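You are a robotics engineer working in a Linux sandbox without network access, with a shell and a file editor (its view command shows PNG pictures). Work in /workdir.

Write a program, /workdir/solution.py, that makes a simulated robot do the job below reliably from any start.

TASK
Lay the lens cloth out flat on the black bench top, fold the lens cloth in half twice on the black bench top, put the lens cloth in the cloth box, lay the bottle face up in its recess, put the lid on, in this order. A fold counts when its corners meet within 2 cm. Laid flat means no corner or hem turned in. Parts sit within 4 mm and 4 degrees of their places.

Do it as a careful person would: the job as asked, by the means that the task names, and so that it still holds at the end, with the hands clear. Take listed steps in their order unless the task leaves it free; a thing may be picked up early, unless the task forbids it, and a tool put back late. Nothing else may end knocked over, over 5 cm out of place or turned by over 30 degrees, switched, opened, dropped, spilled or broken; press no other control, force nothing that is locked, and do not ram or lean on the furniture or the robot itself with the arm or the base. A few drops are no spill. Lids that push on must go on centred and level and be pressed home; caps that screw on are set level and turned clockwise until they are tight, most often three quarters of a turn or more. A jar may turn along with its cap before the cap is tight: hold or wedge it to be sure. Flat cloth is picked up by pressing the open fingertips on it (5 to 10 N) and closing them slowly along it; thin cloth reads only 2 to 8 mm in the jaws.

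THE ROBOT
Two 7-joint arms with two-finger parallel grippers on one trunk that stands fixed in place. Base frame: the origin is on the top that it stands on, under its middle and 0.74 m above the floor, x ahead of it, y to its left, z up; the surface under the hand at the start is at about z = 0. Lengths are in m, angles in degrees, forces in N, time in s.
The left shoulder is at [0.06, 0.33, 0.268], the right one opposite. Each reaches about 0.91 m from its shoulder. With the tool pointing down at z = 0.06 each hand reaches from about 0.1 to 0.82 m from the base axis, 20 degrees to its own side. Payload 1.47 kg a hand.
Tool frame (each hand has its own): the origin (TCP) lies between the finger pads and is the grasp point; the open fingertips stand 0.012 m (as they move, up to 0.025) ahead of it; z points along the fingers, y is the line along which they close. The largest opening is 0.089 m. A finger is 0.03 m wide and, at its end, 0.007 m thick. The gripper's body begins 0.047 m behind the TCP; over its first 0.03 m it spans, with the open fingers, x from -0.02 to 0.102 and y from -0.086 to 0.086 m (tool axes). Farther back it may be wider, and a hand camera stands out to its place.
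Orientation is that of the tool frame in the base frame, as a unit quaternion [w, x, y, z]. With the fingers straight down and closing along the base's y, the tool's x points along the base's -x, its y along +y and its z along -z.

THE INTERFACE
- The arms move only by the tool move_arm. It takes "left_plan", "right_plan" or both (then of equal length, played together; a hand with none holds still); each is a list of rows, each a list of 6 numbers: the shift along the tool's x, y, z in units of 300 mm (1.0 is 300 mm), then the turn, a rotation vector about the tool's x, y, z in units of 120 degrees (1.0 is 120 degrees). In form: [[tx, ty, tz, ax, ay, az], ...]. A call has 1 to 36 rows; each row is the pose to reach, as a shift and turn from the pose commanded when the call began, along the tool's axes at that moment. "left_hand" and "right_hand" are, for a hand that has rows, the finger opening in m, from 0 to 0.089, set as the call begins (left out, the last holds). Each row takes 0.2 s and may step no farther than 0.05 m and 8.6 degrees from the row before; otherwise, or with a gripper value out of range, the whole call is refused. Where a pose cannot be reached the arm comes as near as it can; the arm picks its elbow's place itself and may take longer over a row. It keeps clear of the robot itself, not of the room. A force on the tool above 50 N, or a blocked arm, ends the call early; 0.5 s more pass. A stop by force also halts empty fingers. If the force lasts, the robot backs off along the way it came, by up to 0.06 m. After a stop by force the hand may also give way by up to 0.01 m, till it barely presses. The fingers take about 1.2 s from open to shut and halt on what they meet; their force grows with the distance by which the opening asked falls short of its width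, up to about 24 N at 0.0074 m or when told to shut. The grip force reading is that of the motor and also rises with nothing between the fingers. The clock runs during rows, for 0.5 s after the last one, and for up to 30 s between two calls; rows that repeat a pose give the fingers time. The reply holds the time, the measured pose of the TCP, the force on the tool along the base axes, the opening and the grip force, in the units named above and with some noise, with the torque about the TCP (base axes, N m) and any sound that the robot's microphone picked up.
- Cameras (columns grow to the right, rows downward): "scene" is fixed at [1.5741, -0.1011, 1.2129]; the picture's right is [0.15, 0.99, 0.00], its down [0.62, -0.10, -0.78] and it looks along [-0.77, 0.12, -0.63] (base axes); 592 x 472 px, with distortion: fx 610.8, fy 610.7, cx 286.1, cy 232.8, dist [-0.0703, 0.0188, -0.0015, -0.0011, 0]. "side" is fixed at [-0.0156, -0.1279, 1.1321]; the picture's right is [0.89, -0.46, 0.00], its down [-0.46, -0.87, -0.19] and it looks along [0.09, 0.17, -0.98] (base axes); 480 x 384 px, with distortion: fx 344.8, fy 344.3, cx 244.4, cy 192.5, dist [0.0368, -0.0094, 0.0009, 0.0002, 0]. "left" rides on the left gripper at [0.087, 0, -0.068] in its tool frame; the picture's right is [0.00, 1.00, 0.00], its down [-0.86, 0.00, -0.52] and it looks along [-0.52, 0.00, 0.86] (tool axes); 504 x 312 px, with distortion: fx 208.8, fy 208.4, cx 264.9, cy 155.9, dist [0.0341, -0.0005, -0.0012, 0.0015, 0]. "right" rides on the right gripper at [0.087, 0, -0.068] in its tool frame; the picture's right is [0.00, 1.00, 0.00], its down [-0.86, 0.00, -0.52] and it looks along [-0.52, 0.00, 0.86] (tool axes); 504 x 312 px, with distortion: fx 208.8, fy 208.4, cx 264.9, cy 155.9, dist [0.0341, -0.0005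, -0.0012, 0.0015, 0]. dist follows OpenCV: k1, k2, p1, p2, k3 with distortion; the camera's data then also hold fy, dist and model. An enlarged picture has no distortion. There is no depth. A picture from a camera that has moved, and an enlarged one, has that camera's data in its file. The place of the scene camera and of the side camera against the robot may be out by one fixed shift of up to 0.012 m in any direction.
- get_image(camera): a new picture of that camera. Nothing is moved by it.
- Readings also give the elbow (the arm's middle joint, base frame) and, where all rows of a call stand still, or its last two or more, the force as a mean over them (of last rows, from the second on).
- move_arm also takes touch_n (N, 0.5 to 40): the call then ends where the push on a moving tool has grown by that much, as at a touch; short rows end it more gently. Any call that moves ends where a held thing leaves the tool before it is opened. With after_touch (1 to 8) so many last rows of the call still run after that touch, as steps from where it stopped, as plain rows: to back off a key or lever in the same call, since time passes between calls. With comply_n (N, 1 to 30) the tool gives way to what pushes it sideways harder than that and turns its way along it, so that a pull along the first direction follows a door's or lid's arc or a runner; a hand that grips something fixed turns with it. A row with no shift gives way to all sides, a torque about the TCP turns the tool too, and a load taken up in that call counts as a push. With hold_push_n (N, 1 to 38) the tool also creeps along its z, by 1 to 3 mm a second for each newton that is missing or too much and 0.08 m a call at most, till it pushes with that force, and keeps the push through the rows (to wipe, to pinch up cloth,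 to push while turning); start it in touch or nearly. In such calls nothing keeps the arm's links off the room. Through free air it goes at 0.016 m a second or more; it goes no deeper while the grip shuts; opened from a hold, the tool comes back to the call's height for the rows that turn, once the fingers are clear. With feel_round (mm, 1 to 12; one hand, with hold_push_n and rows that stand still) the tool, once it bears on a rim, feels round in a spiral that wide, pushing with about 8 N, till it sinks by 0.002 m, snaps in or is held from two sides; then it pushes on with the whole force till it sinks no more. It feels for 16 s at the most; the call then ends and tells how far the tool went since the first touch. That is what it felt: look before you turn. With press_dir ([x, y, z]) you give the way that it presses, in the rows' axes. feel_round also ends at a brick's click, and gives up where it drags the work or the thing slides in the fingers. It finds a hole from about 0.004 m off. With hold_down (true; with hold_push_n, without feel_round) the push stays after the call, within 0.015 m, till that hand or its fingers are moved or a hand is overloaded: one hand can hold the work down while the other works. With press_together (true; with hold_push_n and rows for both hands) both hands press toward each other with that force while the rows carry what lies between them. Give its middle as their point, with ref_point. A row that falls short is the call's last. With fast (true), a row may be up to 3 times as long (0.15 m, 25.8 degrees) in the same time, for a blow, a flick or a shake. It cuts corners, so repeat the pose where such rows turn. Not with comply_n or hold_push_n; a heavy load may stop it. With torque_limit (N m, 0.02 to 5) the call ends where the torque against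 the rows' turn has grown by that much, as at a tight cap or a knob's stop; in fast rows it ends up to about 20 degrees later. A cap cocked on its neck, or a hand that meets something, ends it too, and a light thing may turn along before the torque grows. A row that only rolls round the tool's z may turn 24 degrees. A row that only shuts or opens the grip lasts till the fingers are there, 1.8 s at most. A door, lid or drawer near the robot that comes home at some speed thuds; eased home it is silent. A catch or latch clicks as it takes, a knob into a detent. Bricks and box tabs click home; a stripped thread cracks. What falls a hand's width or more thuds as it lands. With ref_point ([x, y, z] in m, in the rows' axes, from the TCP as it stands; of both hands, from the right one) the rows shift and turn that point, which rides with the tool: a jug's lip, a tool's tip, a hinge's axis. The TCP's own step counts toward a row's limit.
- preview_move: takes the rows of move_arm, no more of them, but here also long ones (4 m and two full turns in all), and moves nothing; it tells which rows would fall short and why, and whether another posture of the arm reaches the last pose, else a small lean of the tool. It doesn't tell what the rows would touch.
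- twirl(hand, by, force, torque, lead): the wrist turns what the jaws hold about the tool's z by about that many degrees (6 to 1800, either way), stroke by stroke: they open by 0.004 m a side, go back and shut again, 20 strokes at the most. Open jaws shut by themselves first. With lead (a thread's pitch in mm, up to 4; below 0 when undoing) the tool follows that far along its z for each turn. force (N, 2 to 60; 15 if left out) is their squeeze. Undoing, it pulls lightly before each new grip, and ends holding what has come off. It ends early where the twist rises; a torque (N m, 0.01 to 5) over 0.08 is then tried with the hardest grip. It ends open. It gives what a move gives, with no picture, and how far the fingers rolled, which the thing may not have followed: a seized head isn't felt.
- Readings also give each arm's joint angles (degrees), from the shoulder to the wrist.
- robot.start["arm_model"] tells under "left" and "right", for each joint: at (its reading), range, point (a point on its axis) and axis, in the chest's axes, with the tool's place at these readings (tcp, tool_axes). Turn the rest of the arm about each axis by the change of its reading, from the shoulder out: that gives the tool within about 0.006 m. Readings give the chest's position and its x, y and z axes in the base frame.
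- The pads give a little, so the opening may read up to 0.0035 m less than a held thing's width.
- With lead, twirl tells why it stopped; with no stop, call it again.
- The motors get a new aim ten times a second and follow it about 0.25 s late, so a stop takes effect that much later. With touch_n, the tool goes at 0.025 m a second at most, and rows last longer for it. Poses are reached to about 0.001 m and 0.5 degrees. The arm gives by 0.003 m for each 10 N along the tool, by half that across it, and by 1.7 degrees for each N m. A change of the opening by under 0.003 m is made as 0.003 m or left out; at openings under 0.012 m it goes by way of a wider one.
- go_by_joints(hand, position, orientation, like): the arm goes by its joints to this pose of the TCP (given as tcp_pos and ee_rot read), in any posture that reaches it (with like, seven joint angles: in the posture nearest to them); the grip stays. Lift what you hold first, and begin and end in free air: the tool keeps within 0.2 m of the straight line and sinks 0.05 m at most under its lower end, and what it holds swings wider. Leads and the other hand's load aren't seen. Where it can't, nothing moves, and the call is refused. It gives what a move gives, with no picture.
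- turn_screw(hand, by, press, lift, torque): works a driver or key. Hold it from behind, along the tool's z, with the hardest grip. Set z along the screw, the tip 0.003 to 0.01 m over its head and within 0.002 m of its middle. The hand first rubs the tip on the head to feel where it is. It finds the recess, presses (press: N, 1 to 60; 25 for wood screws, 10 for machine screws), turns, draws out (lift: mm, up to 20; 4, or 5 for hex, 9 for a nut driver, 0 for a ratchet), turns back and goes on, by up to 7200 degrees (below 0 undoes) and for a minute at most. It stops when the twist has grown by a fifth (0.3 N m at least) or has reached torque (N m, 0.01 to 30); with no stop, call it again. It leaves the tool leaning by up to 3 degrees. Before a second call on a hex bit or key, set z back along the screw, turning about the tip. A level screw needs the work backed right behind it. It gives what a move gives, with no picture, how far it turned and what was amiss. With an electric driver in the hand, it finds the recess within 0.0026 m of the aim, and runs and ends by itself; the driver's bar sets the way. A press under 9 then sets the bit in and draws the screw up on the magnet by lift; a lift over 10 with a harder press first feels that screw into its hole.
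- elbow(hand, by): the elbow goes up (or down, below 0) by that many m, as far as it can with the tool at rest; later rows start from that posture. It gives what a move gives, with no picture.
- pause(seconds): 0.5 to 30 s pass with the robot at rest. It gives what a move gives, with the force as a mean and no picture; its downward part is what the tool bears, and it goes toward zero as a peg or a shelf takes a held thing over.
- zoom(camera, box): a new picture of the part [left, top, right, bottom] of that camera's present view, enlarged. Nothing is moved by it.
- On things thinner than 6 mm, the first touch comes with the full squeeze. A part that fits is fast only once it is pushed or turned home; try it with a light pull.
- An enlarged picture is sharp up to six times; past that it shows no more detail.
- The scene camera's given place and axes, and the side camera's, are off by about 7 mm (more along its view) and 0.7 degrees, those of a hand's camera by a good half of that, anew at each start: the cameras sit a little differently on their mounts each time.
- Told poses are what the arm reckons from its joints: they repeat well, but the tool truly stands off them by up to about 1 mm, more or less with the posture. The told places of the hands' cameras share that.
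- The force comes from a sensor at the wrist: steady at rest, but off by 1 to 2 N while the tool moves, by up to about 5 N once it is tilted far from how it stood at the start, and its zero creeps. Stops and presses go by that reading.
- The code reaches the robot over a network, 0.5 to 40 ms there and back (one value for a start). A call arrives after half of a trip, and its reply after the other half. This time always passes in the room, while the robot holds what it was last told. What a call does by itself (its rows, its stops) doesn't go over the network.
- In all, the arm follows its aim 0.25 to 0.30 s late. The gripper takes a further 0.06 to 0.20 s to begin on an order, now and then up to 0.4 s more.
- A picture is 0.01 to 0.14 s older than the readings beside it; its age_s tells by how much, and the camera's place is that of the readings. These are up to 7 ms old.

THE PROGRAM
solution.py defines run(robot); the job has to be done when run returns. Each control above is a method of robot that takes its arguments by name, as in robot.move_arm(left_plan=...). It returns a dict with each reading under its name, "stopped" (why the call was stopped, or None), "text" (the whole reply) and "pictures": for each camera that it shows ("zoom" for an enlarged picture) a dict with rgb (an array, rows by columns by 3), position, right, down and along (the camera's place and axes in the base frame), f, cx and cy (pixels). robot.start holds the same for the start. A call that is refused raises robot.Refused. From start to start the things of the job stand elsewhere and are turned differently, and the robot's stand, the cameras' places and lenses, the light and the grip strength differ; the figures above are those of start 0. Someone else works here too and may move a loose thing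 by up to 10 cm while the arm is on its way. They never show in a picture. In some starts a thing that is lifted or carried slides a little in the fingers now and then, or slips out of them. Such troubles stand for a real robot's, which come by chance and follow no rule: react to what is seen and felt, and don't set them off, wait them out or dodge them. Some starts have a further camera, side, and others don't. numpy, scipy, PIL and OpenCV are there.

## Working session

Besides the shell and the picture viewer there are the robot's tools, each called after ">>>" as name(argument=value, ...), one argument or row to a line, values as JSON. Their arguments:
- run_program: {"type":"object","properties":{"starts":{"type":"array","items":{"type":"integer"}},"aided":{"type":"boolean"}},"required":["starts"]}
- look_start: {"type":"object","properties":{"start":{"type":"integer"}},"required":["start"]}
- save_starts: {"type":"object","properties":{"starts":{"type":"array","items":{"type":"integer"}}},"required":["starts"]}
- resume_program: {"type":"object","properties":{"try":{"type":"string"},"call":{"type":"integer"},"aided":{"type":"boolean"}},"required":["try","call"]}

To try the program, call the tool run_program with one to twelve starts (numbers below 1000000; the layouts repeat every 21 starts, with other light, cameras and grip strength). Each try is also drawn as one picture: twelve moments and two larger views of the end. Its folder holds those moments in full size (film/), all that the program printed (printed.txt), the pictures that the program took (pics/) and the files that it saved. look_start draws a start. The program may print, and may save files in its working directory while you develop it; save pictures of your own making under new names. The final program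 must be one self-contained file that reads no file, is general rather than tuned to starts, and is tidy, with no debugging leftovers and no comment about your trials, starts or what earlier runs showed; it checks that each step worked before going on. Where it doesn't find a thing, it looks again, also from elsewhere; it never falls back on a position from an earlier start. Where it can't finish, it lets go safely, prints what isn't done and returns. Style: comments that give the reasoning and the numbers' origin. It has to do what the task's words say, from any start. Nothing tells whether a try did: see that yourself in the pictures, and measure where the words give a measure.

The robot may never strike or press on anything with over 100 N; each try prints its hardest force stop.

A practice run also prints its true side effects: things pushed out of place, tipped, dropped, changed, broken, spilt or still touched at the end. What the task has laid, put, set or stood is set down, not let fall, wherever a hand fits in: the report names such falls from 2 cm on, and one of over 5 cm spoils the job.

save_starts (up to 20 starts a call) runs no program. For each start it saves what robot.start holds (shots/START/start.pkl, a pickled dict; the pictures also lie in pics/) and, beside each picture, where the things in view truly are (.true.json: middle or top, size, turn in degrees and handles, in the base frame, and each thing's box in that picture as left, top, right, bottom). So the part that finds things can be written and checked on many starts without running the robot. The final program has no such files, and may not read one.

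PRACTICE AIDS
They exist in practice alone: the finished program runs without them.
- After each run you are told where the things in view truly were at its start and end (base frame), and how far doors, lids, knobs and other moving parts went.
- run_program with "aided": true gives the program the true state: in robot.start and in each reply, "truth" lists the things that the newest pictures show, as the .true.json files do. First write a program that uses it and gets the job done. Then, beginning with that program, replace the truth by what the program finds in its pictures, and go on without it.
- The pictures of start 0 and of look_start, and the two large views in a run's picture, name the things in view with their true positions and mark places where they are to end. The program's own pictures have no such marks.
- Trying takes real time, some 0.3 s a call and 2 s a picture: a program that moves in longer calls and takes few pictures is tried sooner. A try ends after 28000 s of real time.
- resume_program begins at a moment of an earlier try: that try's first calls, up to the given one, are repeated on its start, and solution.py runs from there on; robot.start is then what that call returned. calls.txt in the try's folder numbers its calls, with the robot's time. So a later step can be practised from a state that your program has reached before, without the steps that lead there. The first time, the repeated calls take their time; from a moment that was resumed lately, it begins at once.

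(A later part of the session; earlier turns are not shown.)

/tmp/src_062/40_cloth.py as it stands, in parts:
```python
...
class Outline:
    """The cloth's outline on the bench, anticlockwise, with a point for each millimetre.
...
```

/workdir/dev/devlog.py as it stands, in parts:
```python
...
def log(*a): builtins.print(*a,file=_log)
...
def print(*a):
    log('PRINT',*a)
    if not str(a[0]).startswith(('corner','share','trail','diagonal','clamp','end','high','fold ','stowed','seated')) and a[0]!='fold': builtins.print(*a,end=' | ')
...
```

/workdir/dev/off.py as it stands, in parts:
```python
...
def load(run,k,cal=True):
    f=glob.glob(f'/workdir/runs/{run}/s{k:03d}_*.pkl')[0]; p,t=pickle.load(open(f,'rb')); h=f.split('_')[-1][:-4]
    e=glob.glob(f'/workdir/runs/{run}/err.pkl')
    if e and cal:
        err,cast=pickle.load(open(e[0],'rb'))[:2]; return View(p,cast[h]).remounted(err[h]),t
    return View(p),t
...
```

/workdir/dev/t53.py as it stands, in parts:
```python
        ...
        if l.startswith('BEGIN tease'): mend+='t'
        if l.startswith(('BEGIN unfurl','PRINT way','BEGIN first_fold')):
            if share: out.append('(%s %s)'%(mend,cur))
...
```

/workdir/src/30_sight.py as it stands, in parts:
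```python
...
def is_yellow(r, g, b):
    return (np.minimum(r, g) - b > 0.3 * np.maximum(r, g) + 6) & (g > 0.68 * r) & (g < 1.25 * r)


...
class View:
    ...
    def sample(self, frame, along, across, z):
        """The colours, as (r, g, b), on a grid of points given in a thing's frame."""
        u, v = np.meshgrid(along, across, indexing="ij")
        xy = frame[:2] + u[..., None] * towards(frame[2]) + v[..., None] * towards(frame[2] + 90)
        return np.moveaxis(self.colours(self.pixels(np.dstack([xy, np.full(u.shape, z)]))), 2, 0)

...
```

```bash
cd /workdir && awk '/BEGIN pack_bottle/{f=1} f' runs/066_start96/log.txt | grep -v "cloth \[" | sed 's/ real [0-9]*//; s/; the commanded.*//' | paste -sd' ' | sed 's/\[#/\n[#/g; s/PRINT/\nPRINT/g' | tr -s ' ' | cut -c1-250 | sed -n 20,150p
```

```text
[#476 767s] zoom {'camera': 'right', 'box': [187, 45, 341, 199]} 
[#477 770s] go_by_joints {} right [ 0.42 -0.45 0.26 -0.229 -0.229 0. ] F [0.0, 0.5, -0.7] w 0.0888 0.0 j [-15, -18, -2, 130, 0, 67, -17] 
[#478 771s] go_by_joints {} left [ 0.351 0.507 0.281 31.576 0.173 -0.189] F [0.1, 0.2, 0.2] w 0.0888 0.2 j [-32, -26, 0, 133, 0, 73, 0] 
[#479 771s] zoom {'camera': 'left', 'box': [145, 2, 385, 242]} 
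[#480 774s] go_by_joints {} left [ 0.319 0.031 0.15 -48.619 -12.015 12.244] F [-0.7, 0.0, -0.2] w 0.0888 0.1 j [47, -17, 1, 154, -1, 25, 2] 
[#481 774s] zoom {'camera': 'left', 'box': [187, 45, 341, 199]} 
PRINT high -0.006 
[#482 779s] go_by_joints {} left [ 0.347 0.003 0.12 -89.754 0.043 17.979] F [-0.5, 0.1, -0.1] w 0.0888 0.1 j [54, -3, -9, 144, 26, 28, -65] 
[#483 781s] move_arm {'left_plan': 5, 'left_hand': 0.064} left [ 0.347 0.003 0.082 -89.754 -0.12 17.979] F [-0.5, -0.1, 0.0] w 0.0637 0.0 j [55, 2, -8, 145, 34, 22, -73] 
[#484 783s] move_arm {'left_plan': 2, 'touch_n': 6} left [ 0.347 0.003 0.036 -89.59 0.017 17.979] F [-0.4, -0.2, -0.1] w 0.0637 0.0 j [53, 10, -4, 143, 47, 16, -85] 
[#485 784s] move_arm {'left_plan': 1, 'left_hand': 0.0} left [ 0.347 0.003 0.037 -89.754 -0.12 17.979] F [-0.3, -0.2, 0.5] w 0.0339 27.7 j [53, 10, -4, 143, 47, 16, -85] 
[#486 786s] move_arm {'left_plan': 5} left [ 0.367 0.022 0.131 -86.061 -1.518 18.099] F [-0.4, -0.1, 0.1] w 0.0008 1.0 j [51, -5, -9, 144, 24, 29, -64] !! ['stopped in row 5 (left hand): the held thing left the tool 
[#487 787s] move_arm {'left_plan': 1} left [ 0.368 0.022 0.136 -86.141 -1.59 18.191] F [-0.4, 0.0, -0.1] w 0.0 21.9 j [51, -5, -9, 144, 23, 30, -63] 
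PRINT placing the bottle: stopped in row 5 (left hand): the held thing left the tool 
[#488 789s] go_by_joints {} left [ 0.338 0.052 0.15 -45.088 -12. 12.207] F [-0.4, 0.0, 0.3] w 0.0 21.7 j [45, -18, 0, 155, 0, 25, 0] 
[#489 791s] move_arm {'left_plan': 1, 'left_hand': 0.089} left [ 0.338 0.051 0.15 -45.088 -12. 12.207] F [-0.5, -0.2, -0.2] w 0.0888 0.0 j [45, -18, 0, 155, 0, 25, 0] 
[#490 791s] zoom {'camera': 'left', 'box': [187, 46, 341, 200]} 
[#491 792s] go_by_joints {} left [ 0.324 0.016 0.15 -49.243 -11.939 12.051] F [-0.5, 0.2, 0.0] w 0.0888 0.1 j [46, -14, 3, 152, -1, 25, 2] 
[#492 792s] zoom {'camera': 'left', 'box': [188, 46, 341, 199]} 
[#493 795s] go_by_joints {} left [ 0.42 0.449 0.259 0.115 -0. 0.115] F [-0.3, -0.3, -0.1] w 0.0888 0.0 j [-15, -18, -2, 130, 0, 68, -17] 
[#494 797s] go_by_joints {} right [ 0.353 -0.013 0.12 68.079 0.095 0.064] F [0.3, 0.0, -0.6] w 0.0888 0.0 j [37, 1, 9, 134, 0, 44, -20] 
[#495 798s] move_arm {'right_plan': 5, 'right_hand': 0.064} right [ 0.352 -0.015 0.079 68.079 0.064 -0.095] F [0.1, 0.3, -0.7] w 0.0637 0.0 j [37, 6, 9, 136, -1, 37, -19] 
[#496 801s] move_arm {'right_plan': 2, 'touch_n': 6} right [ 0.353 -0.013 0.034 68.079 0.064 -0.095] F [0.0, 0.3, -0.4] w 0.0637 0.2 j [37, 13, 9, 136, -4, 29, -17] 
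[#497 803s] move_arm {'right_plan': 1, 'right_hand': 0.0} right [ 0.353 -0.013 0.034 68.079 0.064 -0.095] F [-0.1, 0.3, -0.1] w 0.0339 27.0 j [37, 13, 9, 136, -4, 29, -17] 
[#498 804s] move_arm {'right_plan': 3} right [ 0.366 -0.025 0.078 65.918 -0. -0. ] F [0.2, 0.3, -1.3] w 0.0339 27.1 j [35, 7, 9, 136, -1, 37, -19] 
[#499 806s] move_arm {'right_plan': 5} right [ 0.347 0. 0.08 90.324 -0.325 0.161] F [0.2, 0.1, -0.5] w 0.0195 1.0 j [36, 8, 12, 134, -3, 37, -38] !! ['stopped in row 5 (right hand): the held thing left the tool 
[#500 807s] move_arm {'right_plan': 2} right [ 0.347 -0. 0.135 90.162 -0.324 0.162] F [0.0, 0.3, -0.5] w 0.0 22.6 j [35, 1, 13, 132, 0, 46, -40] 
PRINT moving the bottle: stopped in row 5 (right hand): the held thing left the tool 
[#501 809s] go_by_joints {} right [ 0.421 -0.449 0.259 0. -0. -0.115] F [-0.2, 1.0, -0.7] w 0.0 22.7 j [-15, -18, -2, 130, 0, 68, -17] 
[#502 812s] go_by_joints {} left [ 0.318 0.03 0.149 -48.83 -12.015 11.642] F [-0.4, -0.1, -0.4] w 0.0888 0.1 j [47, -17, 2, 154, -1, 25, 2] 
[#503 812s] zoom {'camera': 'left', 'box': [189, 45, 342, 199]} 
[#504 815s] go_by_joints {} left [ 0.351 0.507 0.282 31.466 -0.079 -0.141] F [0.2, -0.2, 0.1] w 0.0888 0.0 j [-32, -27, 0, 133, 0, 73, 0] 
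[#505 815s] zoom {'camera': 'left', 'box': [145, 3, 384, 242]} 
[#506 818s] go_by_joints {} left [ 0.326 0.02 0.149 -48.83 -12.071 11.793] F [-0.3, 0.1, 0.2] w 0.0888 0.2 j [47, -14, 2, 152, -2, 25, 2] 
[#507 818s] zoom {'camera': 'left', 'box': [188, 45, 342, 199]} 
PRINT high -0.006 
[#508 822s] go_by_joints {} left [ 0.356 -0.01 0.119 -91.394 0.382 18.054] F [-0.4, -0.1, 0.1] w 0.0888 0.1 j [56, 0, -11, 141, 27, 28, -68] 
[#509 824s] move_arm {'left_plan': 5, 'left_hand': 0.064} left [ 0.356 -0.009 0.082 -91.806 0.69 17.981] F [-0.2, 0.0, 0.2] w 0.064 0.1 j [56, 5, -9, 141, 34, 24, -75] 
[#510 826s] move_arm {'left_plan': 2, 'touch_n': 6} left [ 0.355 -0.009 0.037 -91.394 0.625 17.971] F [0.0, -0.1, -0.1] w 0.064 0.1 j [54, 13, -5, 140, 46, 18, -85] 
[#511 828s] move_arm {'left_plan': 1, 'left_hand': 0.0} left [ 0.355 -0.009 0.037 -91.394 0.625 17.971] F [-0.3, -0.3, 0.3] w 0.0339 28.1 j [54, 13, -5, 140, 46, 18, -85] 
[#512 830s] move_arm {'left_plan': 6} left [ 0.379 0.012 0.132 -87.294 -0.91 17.877] F [-0.2, -0.2, -0.6] w 0.0339 28.0 j [53, -2, -11, 140, 24, 30, -65] 
[#513 832s] move_arm {'left_plan': 20} left [ 0.285 0.264 0.131 -90.086 38.934 6.831] F [0.9, -1.5, 0.0] w 0.0 10.5 j [33, -4, -27, 140, 8, 81, -87] !! ['stopped in row 10 (left hand): the held thing left the tool 
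[#514 834s] move_arm {'left_plan': 1, 'left_hand': 0.041} left [ 0.285 0.264 0.131 -90.086 39.01 6.912] F [0.9, -1.3, 0.1] w 0.0413 0.1 j [33, -4, -27, 140, 8, 81, -87] 
[#515 834s] move_arm {'left_plan': 1} left [ 0.285 0.264 0.151 -90.086 38.857 6.914] F [1.0, -1.1, -0.2] w 0.0413 0.1 j [33, -7, -27, 139, 7, 85, -85] 
PRINT placing the bottle: stopped in row 10 (left hand): the held thing left the tool 
[#516 836s] go_by_joints {} left [ 0.316 0.309 0.146 -106.307 11.973 18.047] F [0.0, -0.4, 0.0] w 0.0413 0.1 j [15, -26, -23, 154, 7, 64, -114] 
[#517 837s] move_arm {'left_plan': 1, 'left_hand': 0.089} left [ 0.316 0.308 0.146 -106.307 11.973 18.047] F [0.0, -0.3, 0.1] w 0.0883 0.1 j [15, -27, -23, 154, 7, 64, -114] 
[#518 837s] zoom {'camera': 'left', 'box': [188, 46, 341, 199]} 
[#519 838s] go_by_joints {} left [ 0.262 0.285 0.148 -117.749 23.901 11.866] F [0.7, -0.9, 0.1] w 0.0883 0.1 j [22, -28, -21, 155, 3, 74, -114] 
[#520 838s] zoom {'camera': 'left', 'box': [191, 48, 339, 196]} 
[#521 842s] go_by_joints {} left [ 0.198 0.258 0.119 -10.582 29.362 -7.377] F [1.4, -0.7, -0.1] w 0.0883 0.2 j [22, -27, 0, 161, 3, 76, 9] 
[#522 843s] move_arm {'left_plan': 5, 'left_hand': 0.064} left [ 0.198 0.259 0.083 -10.463 24.505 -4.796] F [1.0, -0.6, -0.1] w 0.0637 0.2 j [22, -27, -1, 168, 4, 64, 8] 
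[#523 846s] move_arm {'left_plan': 2, 'touch_n': 6} left [ 0.198 0.258 0.036 -10.559 23.692 -4.507] F [0.8, -1.0, 0.1] w 0.0637 0.0 j [22, -17, 0, 171, 5, 50, 7] 
[#524 847s] move_arm {'left_plan': 1, 'left_hand': 0.0} left [ 0.198 0.258 0.036 -10.559 23.581 -4.497] F [1.0, -0.7, 0.7] w 0.0339 27.9 j [22, -17, 0, 171, 5, 50, 7] 
[#525 848s] move_arm {'left_plan': 22} left [ 0.217 0.233 0.082 -11.736 23.609 -5.095] F [0.8, -1.0, 0.2] w 0.0 17.0 j [24, -21, 1, 163, 6, 61, 9] !! ['stopped in row 4 (left hand): the held thing left the tool 
[#526 850s] move_arm {'left_plan': 1, 'left_hand': 0.041} left [ 0.217 0.233 0.081 -11.736 23.609 -5.095] F [0.7, -0.6, 0.1] w 0.0408 0.1 j [24, -21, 1, 163, 6, 61, 9] 
[#527 850s] move_arm {'left_plan': 1} left [ 0.216 0.233 0.102 -11.852 23.378 -5.096] F [1.1, -0.7, 0.3] w 0.0408 0.0 j [24, -25, 1, 162, 6, 66, 9] 
[#528 851s] move_arm {'left_plan': 1} left [ 0.216 0.233 0.135 -11.55 25.38 -6.401] F [1.1, -0.7, 0.1] w 0.0408 0.0 j [24, -27, 1, 158, 5, 75, 11] 
PRINT moving the bottle: stopped in row 4 (left hand): the held thing left the tool 
[#529 854s] go_by_joints {} left [ 0.203 0.172 0.143 57.961 -6.125 -23.998] F [0.6, -0.4, 0.1] w 0.0408 0.1 j [36, -34, 27, 159, -3, 69, 117] 
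[#530 856s] move_arm {'left_plan': 1, 'left_hand': 0.089} left [ 0.203 0.172 0.143 57.961 -6.125 -23.998] F [0.6, -0.1, 0.2] w 0.0888 0.1 j [36, -34, 27, 159, -3, 69, 117] 
[#531 856s] zoom {'camera': 'left', 'box': [187, 46, 340, 199]} 
[#532 861s] go_by_joints {} left [ 0.264 0.285 0.148 -117.325 23.92 11.857] F [0.6, -0.7, 0.0] w 0.0888 0.1 j [22, -28, -21, 155, 3, 74, -114] 
[#533 861s] zoom {'camera': 'left', 'box': [191, 48, 339, 196]} 
[#534 865s] go_by_joints {} left [ 0.2 0.257 0.12 -10.453 28.712 -8.098] F [1.2, -0.9, 0.1] w 0.0888 0.0 j [22, -27, 0, 161, 3, 76, 10] 
[#535 866s] move_arm {'left_plan': 6, 'left_hand': 0.064} left [ 0.199 0.258 0.081 -10.208 23.537 -5.116] F [1.0, -0.5, 0.2] w 0.0637 0.0 j [22, -28, 0, 168, 4, 63, 9] 
[#536 869s] move_arm {'left_plan': 2, 'touch_n': 6} left [ 0.2 0.258 0.036 -10.389 21.038 -3.995] F [0.7, -0.5, 0.0] w 0.0637 0.1 j [22, -20, 0, 172, 5, 48, 7] 
[#537 870s] move_arm {'left_plan': 1, 'left_hand': 0.0} left [ 0.2 0.258 0.036 -10.389 21.038 -3.995] F [0.7, -0.5, 0.5] w 0.0339 27.9 j [22, -20, 0, 172, 5, 48, 7] 
[#538 875s] move_arm {'left_plan': 22} left [ 0.348 0.001 0.083 -89.753 -0.199 -20.936] F [0.7, -0.1, -0.6] w 0.0339 27.4 j [39, 19, 16, 117, -19, 63, -22] 
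[#539 876s] move_arm {'left_plan': 2} left [ 0.347 -0. 0.056 -89.67 -0.103 -21.03 ] F [0.7, -0.3, -0.7] w 0.0339 27.8 j [39, 22, 16, 118, -20, 60, -21] 
[#540 878s] move_arm {'left_plan': 1, 'touch_n': 5} left [ 0.347 -0.001 0.037 -89.753 0.208 -20.696] F [0.5, -0.3, 1.1] w 0.0339 27.7 j [39, 24, 15, 118, -21, 57, -20] !! ["stopped in row 1 (left hand): the force on the tool changed by as much as was
[#541 879s] move_arm {'left_plan': 1, 'left_hand': 0.046} left [ 0.347 -0.001 0.036 -89.753 0.208 -20.696] F [0.5, -0.2, 0.3] w 0.0461 0.0 j [39, 24, 15, 118, -21, 57, -20] 
[#542 880s] move_arm {'left_plan': 1} left [ 0.347 0. 0.056 -89.671 0.222 -20.681] F [0.5, -0.3, 0.3] w 0.0461 0.1 j [39, 22, 16, 118, -20, 59, -21] 
[#543 881s] move_arm {'left_plan': 2} left [ 0.348 -0.001 0.135 -89.753 0.126 -20.617] F [0.6, -0.1, 0.1] w 0.0461 0.1 j [38, 14, 17, 114, -16, 70, -25] 
[#544 883s] go_by_joints {} left [ 0.419 0.45 0.26 0.344 -0.116 0.343] F [0.2, 0.0, 0.0] w 0.0461 0.1 j [-16, -18, -2, 130, 0, 68, -17] 
[#545 885s] go_by_joints {} right [ 0.318 -0.029 0.149 48.725 -12.039 -11.891] F [0.5, 0.5, 0.2] w 0.0 22.8 j [47, -17, 2, 154, -1, 25, 2] 
[#546 887s] move_arm {'right_plan': 1, 'right_hand': 0.089} right [ 0.318 -0.03 0.149 48.619 -12.007 -11.989] F [0.0, 0.4, -0.5] w 0.0883 0.0 j [47, -17, 2, 155, -1, 25, 2] 
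[#547 887s] zoom {'camera': 'right', 'box': [188, 45, 341, 199]} 
[#548 890s] go_by_joints {} right [ 0.42 -0.45 0.261 -0.115 0.114 -0.115] F [0.3, 0.2, -0.9] w 0.0883 0.0 j [-16, -18, -2, 130, 0, 68, -17] 
[#549 891s] go_by_joints {} left [ 0.351 0.508 0.282 31.466 -0.173 0.19 ] F [0.3, 0.1, 0.1] w 0.0461 0.0 j [-32, -26, 0, 133, 0, 73, 0] 
[#550 892s] move_arm {'left_plan': 1, 'left_hand': 0.089} left [ 0.351 0.508 0.282 31.576 -0.141 0.079] F [0.0, 0.1, 0.3] w 0.0888 0.1 j [-32, -26, 0, 133, 0, 73, 0] 
[#551 892s] zoom {'camera': 'left', 'box': [144, 3, 384, 242]} 
[#552 894s] go_by_joints {} left [ 0.319 0.026 0.149 -49.089 -11.997 11.925] F [-0.7, 0.3, 0.2] w 0.0888 0.1 j [47, -16, 2, 154, -2, 25, 2] 
[#553 894s] zoom {'camera': 'left', 'box': [187, 45, 341, 199]} 
PRINT high -0.006 
[#554 899s] go_by_joints {} left [ 0.347 -0.002 0.119 -89.262 -0.278 17.897] F [-0.3, -0.1, 0.3] w 0.0888 0.0 j [54, -2, -8, 144, 25, 27, -64] 
[#555 901s] move_arm {'left_plan': 5, 'left_hand': 0.064} left [ 0.347 -0.002 0.082 -89.262 -0.278 17.897] F [-0.4, 0.0, 0.2] w 0.064 0.0 j [55, 3, -7, 144, 33, 22, -71] 
[#556 904s] move_arm {'left_plan': 2, 'touch_n': 6} left [ 0.346 -0.001 0.037 -89.179 0.114 18.153] F [-0.1, 0.0, 0.3] w 0.064 0.0 j [52, 11, -3, 143, 47, 16, -84] 
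[#557 906s] move_arm {'left_plan': 1, 'left_hand': 0.0} left [ 0.346 -0.001 0.037 -89.179 0.032 18.232] F [-0.3, 0.1, 0.7] w 0.0339 28.1 j [52, 11, -3, 143, 47, 16, -84] 
[#558 907s] move_arm {'left_plan': 6} left [ 0.369 0.021 0.132 -85.078 -1.425 18.011] F [-0.5, 0.0, -0.5] w 0.0339 28.2 j [50, -4, -8, 143, 23, 29, -62] 
[#559 912s] move_arm {'left_plan': 21} left [ 0.203 0.479 0.13 -89.488 14.935 33.618] F [-0.3, -0.5, -0.9] w 0.0339 28.4 j [4, -21, -57, 147, -5, 80, -132] 
[#560 913s] elbow {'by': 0.1} left [ 0.204 0.478 0.13 -89.573 15.129 33.782] F [0.0, -0.7, -0.6] w 0.0339 27.8 j [-1, -17, -51, 147, -3, 79, -135] !! ['left hand out of reach, approached as far as the arm can: row 1'] 
[#561 914s] move_arm {'left_plan': 4} left [ 0.204 0.48 0.06 -89.59 -0.228 18.218] F [-0.3, -0.1, -0.4] w 0.0339 27.8 j [-12, -30, -50, 167, -16, 49, -132] 
[#562 916s] move_arm {'left_plan': 1, 'touch_n': 5} left [ 0.205 0.479 0.045 -89.507 -0.161 18.471] F [-0.1, -0.1, 0.5] w 0.0339 27.2 j [-9, -26, -53, 168, -15, 45, -134] !! ["stopped in row 1 (left hand): the force on the tool changed by as much as 
PRINT high 0.0051 
[#563 917s] move_arm {'left_plan': 1} left [ 0.204 0.478 0.061 -89.672 -0.134 18.311] F [-0.4, -0.1, -0.5] w 0.0339 28.1 j [-12, -30, -50, 167, -16, 49, -132] 
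[#564 917s] move_arm {'left_plan': 1} left [ 0.209 0.479 0.06 -90.164 0.025 17.566] F [-0.3, 0.1, -0.3] w 0.0339 27.7 j [-11, -29, -49, 167, -16, 48, -131] 
[#565 918s] move_arm {'left_plan': 1, 'touch_n': 5} left [ 0.208 0.479 0.059 -90.164 0.106 17.486] F [-0.2, 0.1, -0.6] w 0.0339 28.1 j [-11, -29, -49, 167, -16, 48, -131] !! ["stopped in row 1 (left hand): the force on the tool changed by as much as 
PRINT high 0.0191 
[#566 923s] move_arm {'left_plan': 21} left [ 0.349 -0.002 0.061 -89.179 -0.701 18.307] F [0.4, 0.3, -0.7] w 0.0339 27.6 j [52, 6, -3, 144, 40, 18, -77] 
[#567 924s] move_arm {'left_plan': 1} left [ 0.348 -0.001 0.059 -89.015 -0.236 17.99 ] F [1.0, 0.0, 4.1] w 0.0339 27.9 j [52, 7, -3, 144, 39, 19, -77] 
[#568 925s] move_arm {'left_plan': 1, 'touch_n': 5} left [ 0.347 -0.001 0.059 -88.934 -0.247 17.817] F [-0.1, 0.0, -0.6] w 0.0339 27.6 j [52, 7, -3, 144, 39, 18, -77] !! ["stopped in row 1 (left hand): the force on the tool changed by as much as was 
[#569 926s] move_arm {'left_plan': 1, 'touch_n': 5} left [ 0.347 -0. 0.059 -88.934 -0.329 17.896] F [-0.4, 0.2, 0.6] w 0.0339 27.9 j [52, 7, -3, 144, 39, 18, -76] !! ["stopped in row 1 (left hand): the force on the tool changed by as much as was aske
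[#570 927s] move_arm {'left_plan': 1, 'left_hand': 0.041} left [ 0.347 -0. 0.059 -88.851 -0.02 18.232] F [-0.3, -0.3, 0.1] w 0.0413 0.1 j [51, 7, -3, 144, 40, 19, -78] 
[#571 927s] move_arm {'left_plan': 1} left [ 0.346 -0. 0.079 -88.851 -0.02 18.232] F [-0.2, -0.2, 0.2] w 0.0413 0.1 j [51, 3, -4, 144, 35, 21, -73] 
[#572 928s] move_arm {'left_plan': 2} left [ 0.347 -0.001 0.134 -89.015 0.17 18.073] F [-0.1, 0.3, 0.2] w 0.0413 0.0 j [50, -4, -5, 143, 24, 30, -63] 
PRINT placing the bottle: the left arm has no room that way 
[#573 931s] go_by_joints {} left [ 0.421 0.45 0.259 -0.115 -0.114 0.229] F [0.3, 0.0, 0.3] w 0.0413 0.1 j [-15, -18, -2, 130, 0, 67, -17] 
[#574 933s] go_by_joints {} right [ 0.317 -0.03 0.15 49.089 -12.101 -11.972] F [0.1, 0.3, -1.0] w 0.0883 0.1 j [47, -17, 2, 155, -1, 25, 2] 
[#575 933s] zoom {'camera': 'right', 'box': [187, 46, 341, 199]} 
[#576 935s] go_by_joints {} right [ 0.349 -0.001 0.12 91.621 0.162 0.002] F [0.2, 0.8, -0.9] w 0.0883 0.1 j [51, 3, -2, 132, 0, 44, -43] 
[#577 937s] move_arm {'right_plan': 5, 'right_hand': 0.064} right [ 0.348 -0. 0.096 91.621 0.082 -0.08 ] F [0.1, 0.6, -0.8] w 0.0637 0.0 j [51, 5, -2, 134, 0, 40, -43] 
[#578 939s] move_arm {'right_plan': 2, 'touch_n': 6} right [ 0.349 0. 0.05 91.135 -0.247 0.403] F [0.1, 1.1, -0.8] w 0.0637 0.0 j [50, 12, -1, 135, 0, 32, -42] 
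[#579 941s] move_arm {'right_plan': 1, 'right_hand': 0.0} right [ 0.349 0.001 0.05 91.135 -0.165 0.323] F [0.2, 1.3, -0.7] w 0.0339 27.8 j [50, 12, -1, 135, 0, 32, -42] 
[#580 942s] move_arm {'right_plan': 2} right [ 0.37 -0.021 0.079 87.245 0.004 0.162] F [0.2, 0.8, -1.3] w 0.0339 28.0 j [48, 8, -3, 134, 0, 37, -42] 
[#581 943s] move_arm {'right_plan': 3} right [ 0.348 -0. 0.079 90.162 -0.243 -0.081] F [0.2, 0.5, -1.6] w 0.0339 28.1 j [50, 7, -1, 134, 0, 37, -41] 
[#582 944s] move_arm {'right_plan': 2} right [ 0.348 0. 0.054 90.162 -0.243 -0.081] F [0.3, 0.9, -1.2] w 0.0339 27.7 j [49, 11, 0, 135, 0, 33, -41] 
[#583 945s] move_arm {'right_plan': 1, 'touch_n': 5} right [ 0.348 0. 0.051 90.162 -0.162 -0. ] F [0.3, 0.7, -0.4] w 0.0339 28.1 j [49, 11, 0, 135, 0, 32, -41] !! ["stopped in row 1 (right hand): the force on the tool changed by as much as was asked 
[#584 946s] move_arm {'right_plan': 1, 'right_hand': 0.046} right [ 0.348 0. 0.051 90.162 -0.162 -0. ] F [0.0, 0.6, -0.6] w 0.0461 0.1 j [49, 11, 0, 135, 0, 32, -41] 
[#585 947s] move_arm {'right_plan': 1} right [ 0.347 0. 0.07 90.162 -0.162 -0. ] F [0.1, 0.7, -0.9] w 0.0461 0.1 j [49, 9, 0, 135, 0, 35, -41] 
[#586 948s] move_arm {'right_plan': 2} right [ 0.347 0.001 0.135 90.162 -0.243 -0.081] F [0.2, 0.9, -1.0] w 0.0461 0.1 j [49, 1, 0, 132, 0, 46, -41] 
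[#587 950s] go_by_joints {} right [ 0.42 -0.451 0.26 -0.115 -0.115 -0.114] F [0.2, 0.7, -0.6] w 0.0461 0.0 j [-15, -18, -2, 130, 0, 68, -17] 
[#588 953s] go_by_joints {} left [ 0.317 0.03 0.15 -48.83 -11.919 11.85 ] F [-0.5, -0.1, 0.2] w 0.0413 0.1 j [47, -17, 2, 154, -1, 25, 2] 
[#589 954s] move_arm {'left_plan': 1, 'left_hand': 0.089} left [ 0.317 0.03 0.149 -48.83 -11.919 11.85 ] F [-0.3, 0.1, 0.1] w 0.0888 0.1 j [47, -17, 2, 154, -1, 25, 2] 
[#590 954s] zoom {'camera': 'left', 'box': [187, 45, 341, 199]} 
[#591 957s] go_by_joints {} left [ 0.346 -0. 0.12 -89.676 0.162 0. ] F [0.0, -0.3, 0.1] w 0.0888 0.1 j [50, 2, -1, 132, 0, 44, -40] 
[#592 958s] move_arm {'left_plan': 5, 'left_hand': 0.064} left [ 0.347 0.001 0.097 -89.352 0.162 0.001] F [0.4, 0.1, 0.3] w 0.064 0.0 j [50, 5, -1, 134, 0, 40, -40] 
[#593 960s] move_arm {'left_plan': 2, 'touch_n': 6} left [ 0.347 0.001 0.052 -89.352 -0.648 -0.004] F [-0.1, 0.2, 0.2] w 0.064 0.0 j [50, 11, -1, 136, 0, 32, -39] 
[#594 962s] move_arm {'left_plan': 1, 'left_hand': 0.0} left [ 0.347 0.001 0.052 -89.352 -0.648 -0.004] F [0.1, 0.3, 0.6] w 0.0339 28.2 j [50, 11, -1, 136, 0, 32, -39] 
[#595 963s] move_arm {'left_plan': 2} left [ 0.369 0.021 0.079 -85.704 -0.402 -0.096] F [-0.4, -0.2, -0.4] w 0.0339 27.6 j [47, 7, -2, 135, 0, 37, -40] 
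[#596 964s] move_arm {'left_plan': 4} left [ 0.348 -0. 0.079 -89.352 -0.001 0.162] F [0.0, -0.1, -0.6] w 0.0339 27.5 j [49, 7, 0, 134, 0, 37, -40] 
```

```bash
cd /workdir && cat dev/t48.py; cat dev/t47.py; cat dev/off.py; cat dev/t50.py
```

```text
exec(open('/workdir/dev/off.py').read())
items=[]
for run in sorted(sum([glob.glob('runs/%s_start*'%a) for a in sys.argv[1:]],[])):
    L=open(run+'/log.txt').read().split('\n'); last=''; k=None; ways=[]
    for l in L:
        if l.startswith('PRINT diagonal'): last='d'
        if l.startswith('STATE') and last=='d': k=int(l.split()[1]); last='s'
        if l.startswith('PRINT way') and last=='s': items.append((run[5:],k,l[10:])); break
ims=[]
for run,k,w in items[:20]:
    v,t=load(run,k); o=Outline(v); c=np.array(t['lens cloth']['own_corners'])
    al=np.arange(0.58,0.10,-0.0015); ac=np.arange(0.24,-0.24,-0.0015)
    im=np.ascontiguousarray(np.clip(np.moveaxis(v.sample(np.array([0,o.middle[1],0.]),al,ac,0.002),0,2),0,255).astype(np.uint8))
    g=im.astype(float); y=is_yellow(*np.moveaxis(g,2,0)); m=np.median(g[y],axis=0); im[y]=np.clip(m+(g[y]-m)*3,0,255)
    for j,x in enumerate(c):
        p=(int((0.24-x[1]+o.middle[1])/0.0015),int((0.58-x[0])/0.0015)); cv2.circle(im,p,2,(255,0,0),-1); cv2.putText(im,'%d:%d'%(j,x[2]*1000),(p[0]+5,p[1]),0,0.4,(255,255,255))
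    cv2.putText(im,run[4:]+' way '+w,(2,12),0,0.45,(255,0,0)); ims.append(cv2.resize(im,(320,320)))
while len(ims)%5: ims.append(ims[0]*0)
cv2.imwrite('/tmp/a.png',np.vstack([np.hstack(ims[i:i+5]) for i in range(0,len(ims),5)])[:,:,::-1])
exec(open('/workdir/dev/off.py').read())
# depth of the true corners inside the outline (mm) and z at each see_cloth after a spread / draw
import re
for run in sorted(sum([glob.glob('runs/%s_start*'%a) for a in sys.argv[1:]],[])):
    L=open(run+'/log.txt').read().split('\n'); last=''; out=run[9:]
    for l in L:
        if l.startswith('BEGIN'): last=l.split()[1]
        if l.startswith('PRINT way'): way=l[10:]
        if l.startswith('BEGIN first_fold'): break
        if l.startswith('STATE') and last in('spread','draw'):
            k=int(l.split()[1]); op=float(l.split()[2])
            try: v,t=load(run[5:],k); o=Outline(v)
            except Exception as e: continue
            if o.share<0.8: continue
            c=np.array(t['lens cloth']['own_corners']); od=sorted(range(4),key=lambda j:(c[j,0]<c[:,0].mean(),c[j,1]<c[:,1].mean()))
            d=[cv2.pointPolygonTest(o.points.astype(np.float32),tuple(c[j,:2]),True)*1e3 for j in od]
            if last=='spread': out+='\n   S%s #%d '%(way,k)
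            out+=' | '+' '.join('%d:%d/%d'%(j,x,c[j,2]*1e3) for j,x in list(zip(od,d))[(2 if c[:,2].min()<-0.002 else 0):])
            last=''
    print(out)
import pickle,numpy as np,glob,json,sys
for f in sorted(glob.glob('/workdir/src/*.py')): exec(open(f).read())
np.set_printoptions(precision=4,suppress=True,linewidth=200)
def load(run,k,cal=True):
    f=glob.glob(f'/workdir/runs/{run}/s{k:03d}_*.pkl')[0]; p,t=pickle.load(open(f,'rb')); h=f.split('_')[-1][:-4]
    e=glob.glob(f'/workdir/runs/{run}/err.pkl')
    if e and cal:
        err,cast=pickle.load(open(e[0],'rb'))[:2]; return View(p,cast[h]).remounted(err[h]),t
    return View(p),t
def ortho(v,F,a,b,z,res=0.00025,grid=0.01):
    al=np.arange(a[0],a[1],res); ac=np.arange(b[0],b[1],res)
    im=np.ascontiguousarray(np.clip(np.moveaxis(v.sample(np.array(F,float),al,ac,z),0,2),0,255).astype(np.uint8))
    for x in np.arange(np.ceil(a[0]/grid),a[1]/grid-.01):
        r=int(round((x*grid-a[0])/res)); im[r,::6]=(255,0,0); cv2.putText(im,'%d'%(x*grid*1000),(2,r),0,0.35,(255,255,0))
    for y in np.arange(np.ceil(b[0]/grid),b[1]/grid-.01):
        c=int(round((y*grid-b[0])/res)); im[::6,c]=(255,0,0); cv2.putText(im,'%d'%(y*grid*1000),(c,12),0,0.35,(255,255,0))
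    return im
exec(open('/workdir/dev/off.py').read())
# each spread: grips, half span, result
import re
items=[]
for run in sorted(sum([glob.glob('runs/%s_start*'%a) for a in sys.argv[1:]],[])):
    L=open(run+'/log.txt').read().split('\n'); on=False; out=run[9:]; sh=''
    for i,l in enumerate(L):
        if l.startswith('PRINT share'): sh=l.split()[2]
        if l.startswith('PRINT way'): way=l[10:]
        if l.startswith('BEGIN spread'): on=True; k0=l.split()[2]; rec={}; half=None; err=''; s0=sh; cur=''
        if not on: continue
        if l.startswith('[#'): cur=l
        m=re.match(r'\s+(left|right) \[(.*?)\] F (\[.*?\]) w ([\d.]+) ([\d.]+)',l)
        if m:
            p=np.array(m.group(2).split(),float)
            if p[2]>0.3 and float(m.group(4))<0.012 and abs(p[4])<10: rec[m.group(1)]=(p[1],float(m.group(4)),float(m.group(5)),eval(m.group(3))[1])
        if l.startswith('PRINT laying'): err=l[28:60]+' @'+cur[:6]
        if l.startswith('STATE'):
            on=False; r=rec.get('left'),rec.get('right')
            out+='\n  #%s s%s way %-5s -> #%s %s '%(k0,s0,way,*l.split()[1:3])+('span %.3f w %.1f/%.1f g %d/%d F %.1f '%(r[0][0]-r[1][0],r[0][1]*1e3,r[1][1]*1e3,r[0][2],r[1][2],(r[1][3]-r[0][3])/2) if all(r) else '')+err
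    print(out)
```

```bash
cd /workdir && python3 dev/t50.py 066; cat > dev/t54.py <<'E'
exec(open('/workdir/dev/off.py').read())
# all post-unfurl states, with what followed
items=[]
for run in sorted(sum([glob.glob('runs/%s_start*'%a) for a in sys.argv[2:]],[])):
    L=open(run+'/log.txt').read().split('\n'); last=''; k=None; tr=[]
    for l in L:
        if l.startswith('PRINT trail'): tr.append(l.split()[2][0]+l.split()[3][2:])
        if l.startswith('PRINT diagonal'): last='d'; dg=l.split()[2]
        if l.startswith('STATE') and last=='d': k=int(l.split()[1]); last='s'
        if last=='s' and l.startswith(('PRINT way','BEGIN unfurl')):
            items.append((run[5:],k,l[10:] if 'way' in l else 'U',' '.join(tr)+' d'+dg)); last=''; tr=[]
items=[i for i in items if (i[2]=='U')==(sys.argv[1]=='U')]
pickle.dump(items,open('/tmp/items.pkl','wb'))
ims=[]
for run,k,w,tr in items[:20]:
    v,t=load(run,k); o=Outline(v); c=np.array(t['lens cloth']['own_corners'])
    al=np.arange(0.58,0.10,-0.0015); ac=np.arange(0.24,-0.24,-0.0015)
    im=np.ascontiguousarray(np.clip(np.moveaxis(v.sample(np.array([0,o.middle[1],0.]),al,ac,0.002),0,2),0,255).astype(np.uint8))
    g=im.astype(float); y=is_yellow(*np.moveaxis(g,2,0)); m=np.median(g[y],axis=0); im[y]=np.clip(m+(g[y]-m)*3,0,255)
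    for j,x in enumerate(c):
        p=(int((0.24-x[1]+o.middle[1])/0.0015),int((0.58-x[0])/0.0015)); cv2.circle(im,p,2,(255,0,0),-1); cv2.putText(im,'%d:%d'%(j,x[2]*1000),(p[0]+5,p[1]),0,0.4,(255,255,255))
    cv2.putText(im,run[9:]+' #%d '%k+w,(2,12),0,0.45,(255,0,0)); cv2.putText(im,tr,(2,310),0,0.45,(0,255,255)); ims.append(cv2.resize(im,(320,320)))
while len(ims)%5: ims.append(ims[0]*0)
cv2.imwrite('/tmp/a.png',np.vstack([np.hstack(ims[i:i+5]) for i in range(0,len(ims),5)])[:,:,::-1]); print(len(items))
E
python3 dev/t54.py U 066
```

```text
start100
  #283 s0.38 way 1 -1  -> #320 0.82 span 0.266 w 2.6/2.6 g 27/13 F 5.0 
start101
  #110 s0.46 way 1 -1  -> #146 0.76 span 0.260 w 2.8/2.8 g 17/7 F 1.3 
start90
  #222 s0.43 way 1 -1  -> #258 0.82 span 0.279 w 2.3/2.3 g 28/4 F 2.1 
  #278 s1.00 way 1 0   -> #318 0.78 span 0.295 w 2.7/2.7 g 12/12 F 5.0 
start91
  #92 s0.67 way 1 1   -> #130 0.8 span 0.280 w 2.3/2.7 g 28/9 F 1.4 
start92
  #108 s0.42 way 1 -1  -> #149 0.79 span 0.287 w 2.9/2.9 g 9/18 F 4.2 
start93
  #107 s0.48 way 1 -1  -> #141 0.42 span 0.239 w 3.2/2.0 g 27/17 F 2.8 
  #283 s0.47 way 1 -1  -> #321 0.82 span 0.278 w 2.9/2.3 g 16/28 F 4.0 
  #444 s0.51 way -1 -1 -> #478 0.25  stopped in row 12 (left hand):  @[#467 
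  #544 s0.41 way -1 1  -> #581 0.83 span 0.273 w 2.0/2.0 g 12/27 F 1.2 
start94
  #554 s0.43 way 1 1   -> #603 0.71 span 0.250 w 2.8/2.8 g 20/19 F 1.9 
start95
  #125 s0.64 way 1 0   -> #168 0.4 span 0.006 w 1.2/2.8 g 7/10 F 0.9  stopped in row 6 (left hand): t @[#155 
  #354 s0.45 way 1 -1  -> #391 0.61 span 0.248 w 2.8/2.8 g 8/27 F 3.2 
  #401 s0.79 way -1 -1 -> #436 0.87 span 0.274 w 2.4/2.4 g 28/27 F 2.3 
  #539 s1.00 way 1 -1  -> #571 0.94  the arms would meet @[#560 
start96
  #182 s0.40 way 1 0   -> #216 0.34 span 0.271 w 10.4/3.2 g 25/28 F 2.9 
  #290 s0.65 way 1 0   -> #327 0.83 span 0.270 w 2.4/2.4 g 12/10 F 1.9 
start97
  #210 s0.43 way 1 0   -> #246 0.62 span 0.259 w 3.1/1.9 g 22/9 F 2.8 
  #269 s0.81 way 1 -1  -> #307 0.76 span 0.288 w 2.5/2.8 g 21/8 F 3.0 
  #319 s0.99 way -1 -1 -> #355 0.37  stopped in row 3 (left hand): t @[#344 
  #420 s0.54 way 1 -1  -> #458 0.46 span -0.029 w 0.0/2.5 g 17/21 F -0.5  stopped in row 2 (left hand): t @[#447 
  #535 s0.56 way -1 0  -> #574 0.56 span 0.290 w 3.7/2.5 g 22/21 F -0.2 
start98
  #111 s0.45 way 1 0   -> #151 0.69 span 0.288 w 5.6/2.4 g 19/28 F 2.7 
  #163 s0.92 way 1 1   -> #201 0.82 span 0.280 w 2.4/2.8 g 13/12 F 1.5 
  #244 s0.51 way 1 -1  -> #280 0.48 span 0.288 w 2.8/5.2 g 28/27 F 2.0 
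  #347 s0.65 way 1 -1  -> #386 0.78 span 0.260 w 2.4/2.4 g 18/11 F 1.8 
  #398 s0.98 way -1 -1 -> #434 0.33  stopped in row 12 (left hand):  @[#423 
start99
  #99 s0.49 way -1 -1 -> #136 0.79 span 0.250 w 1.9/2.9 g 13/11 F -0.1 
  #210 s0.99 way 1 1   -> #248 0.83 span 0.280 w 2.9/2.9 g 9/10 F 1.1 
15
```

View /tmp/a.png

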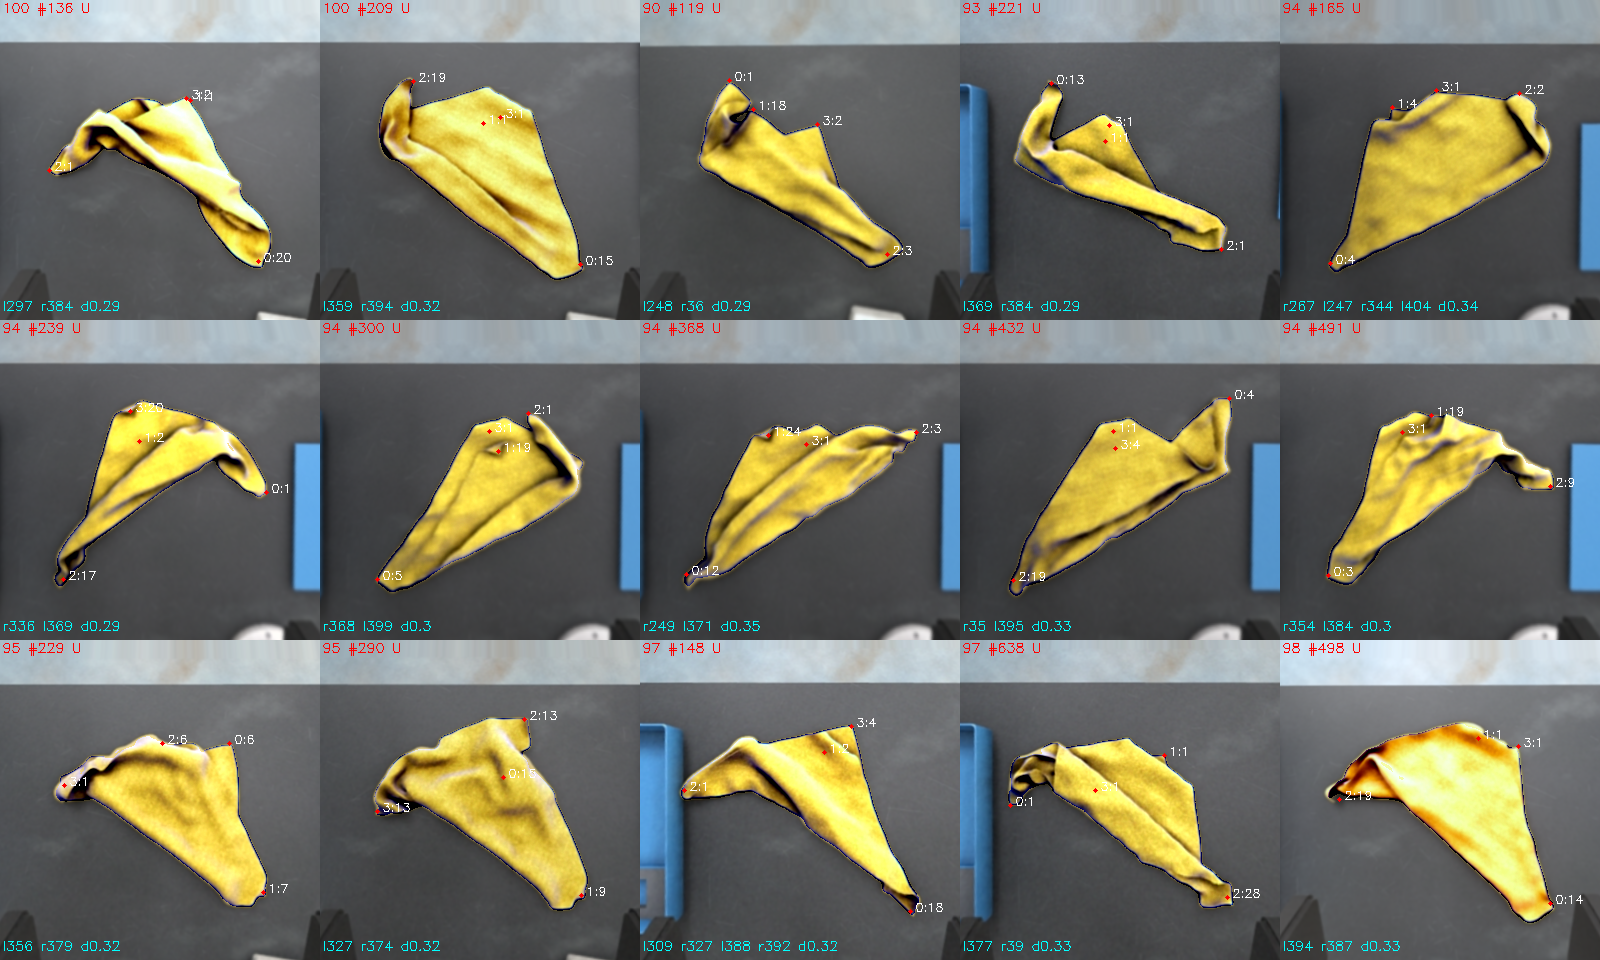

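```bash
cd /workdir && python3 dev/t54.py S 066
```

```text
20
```

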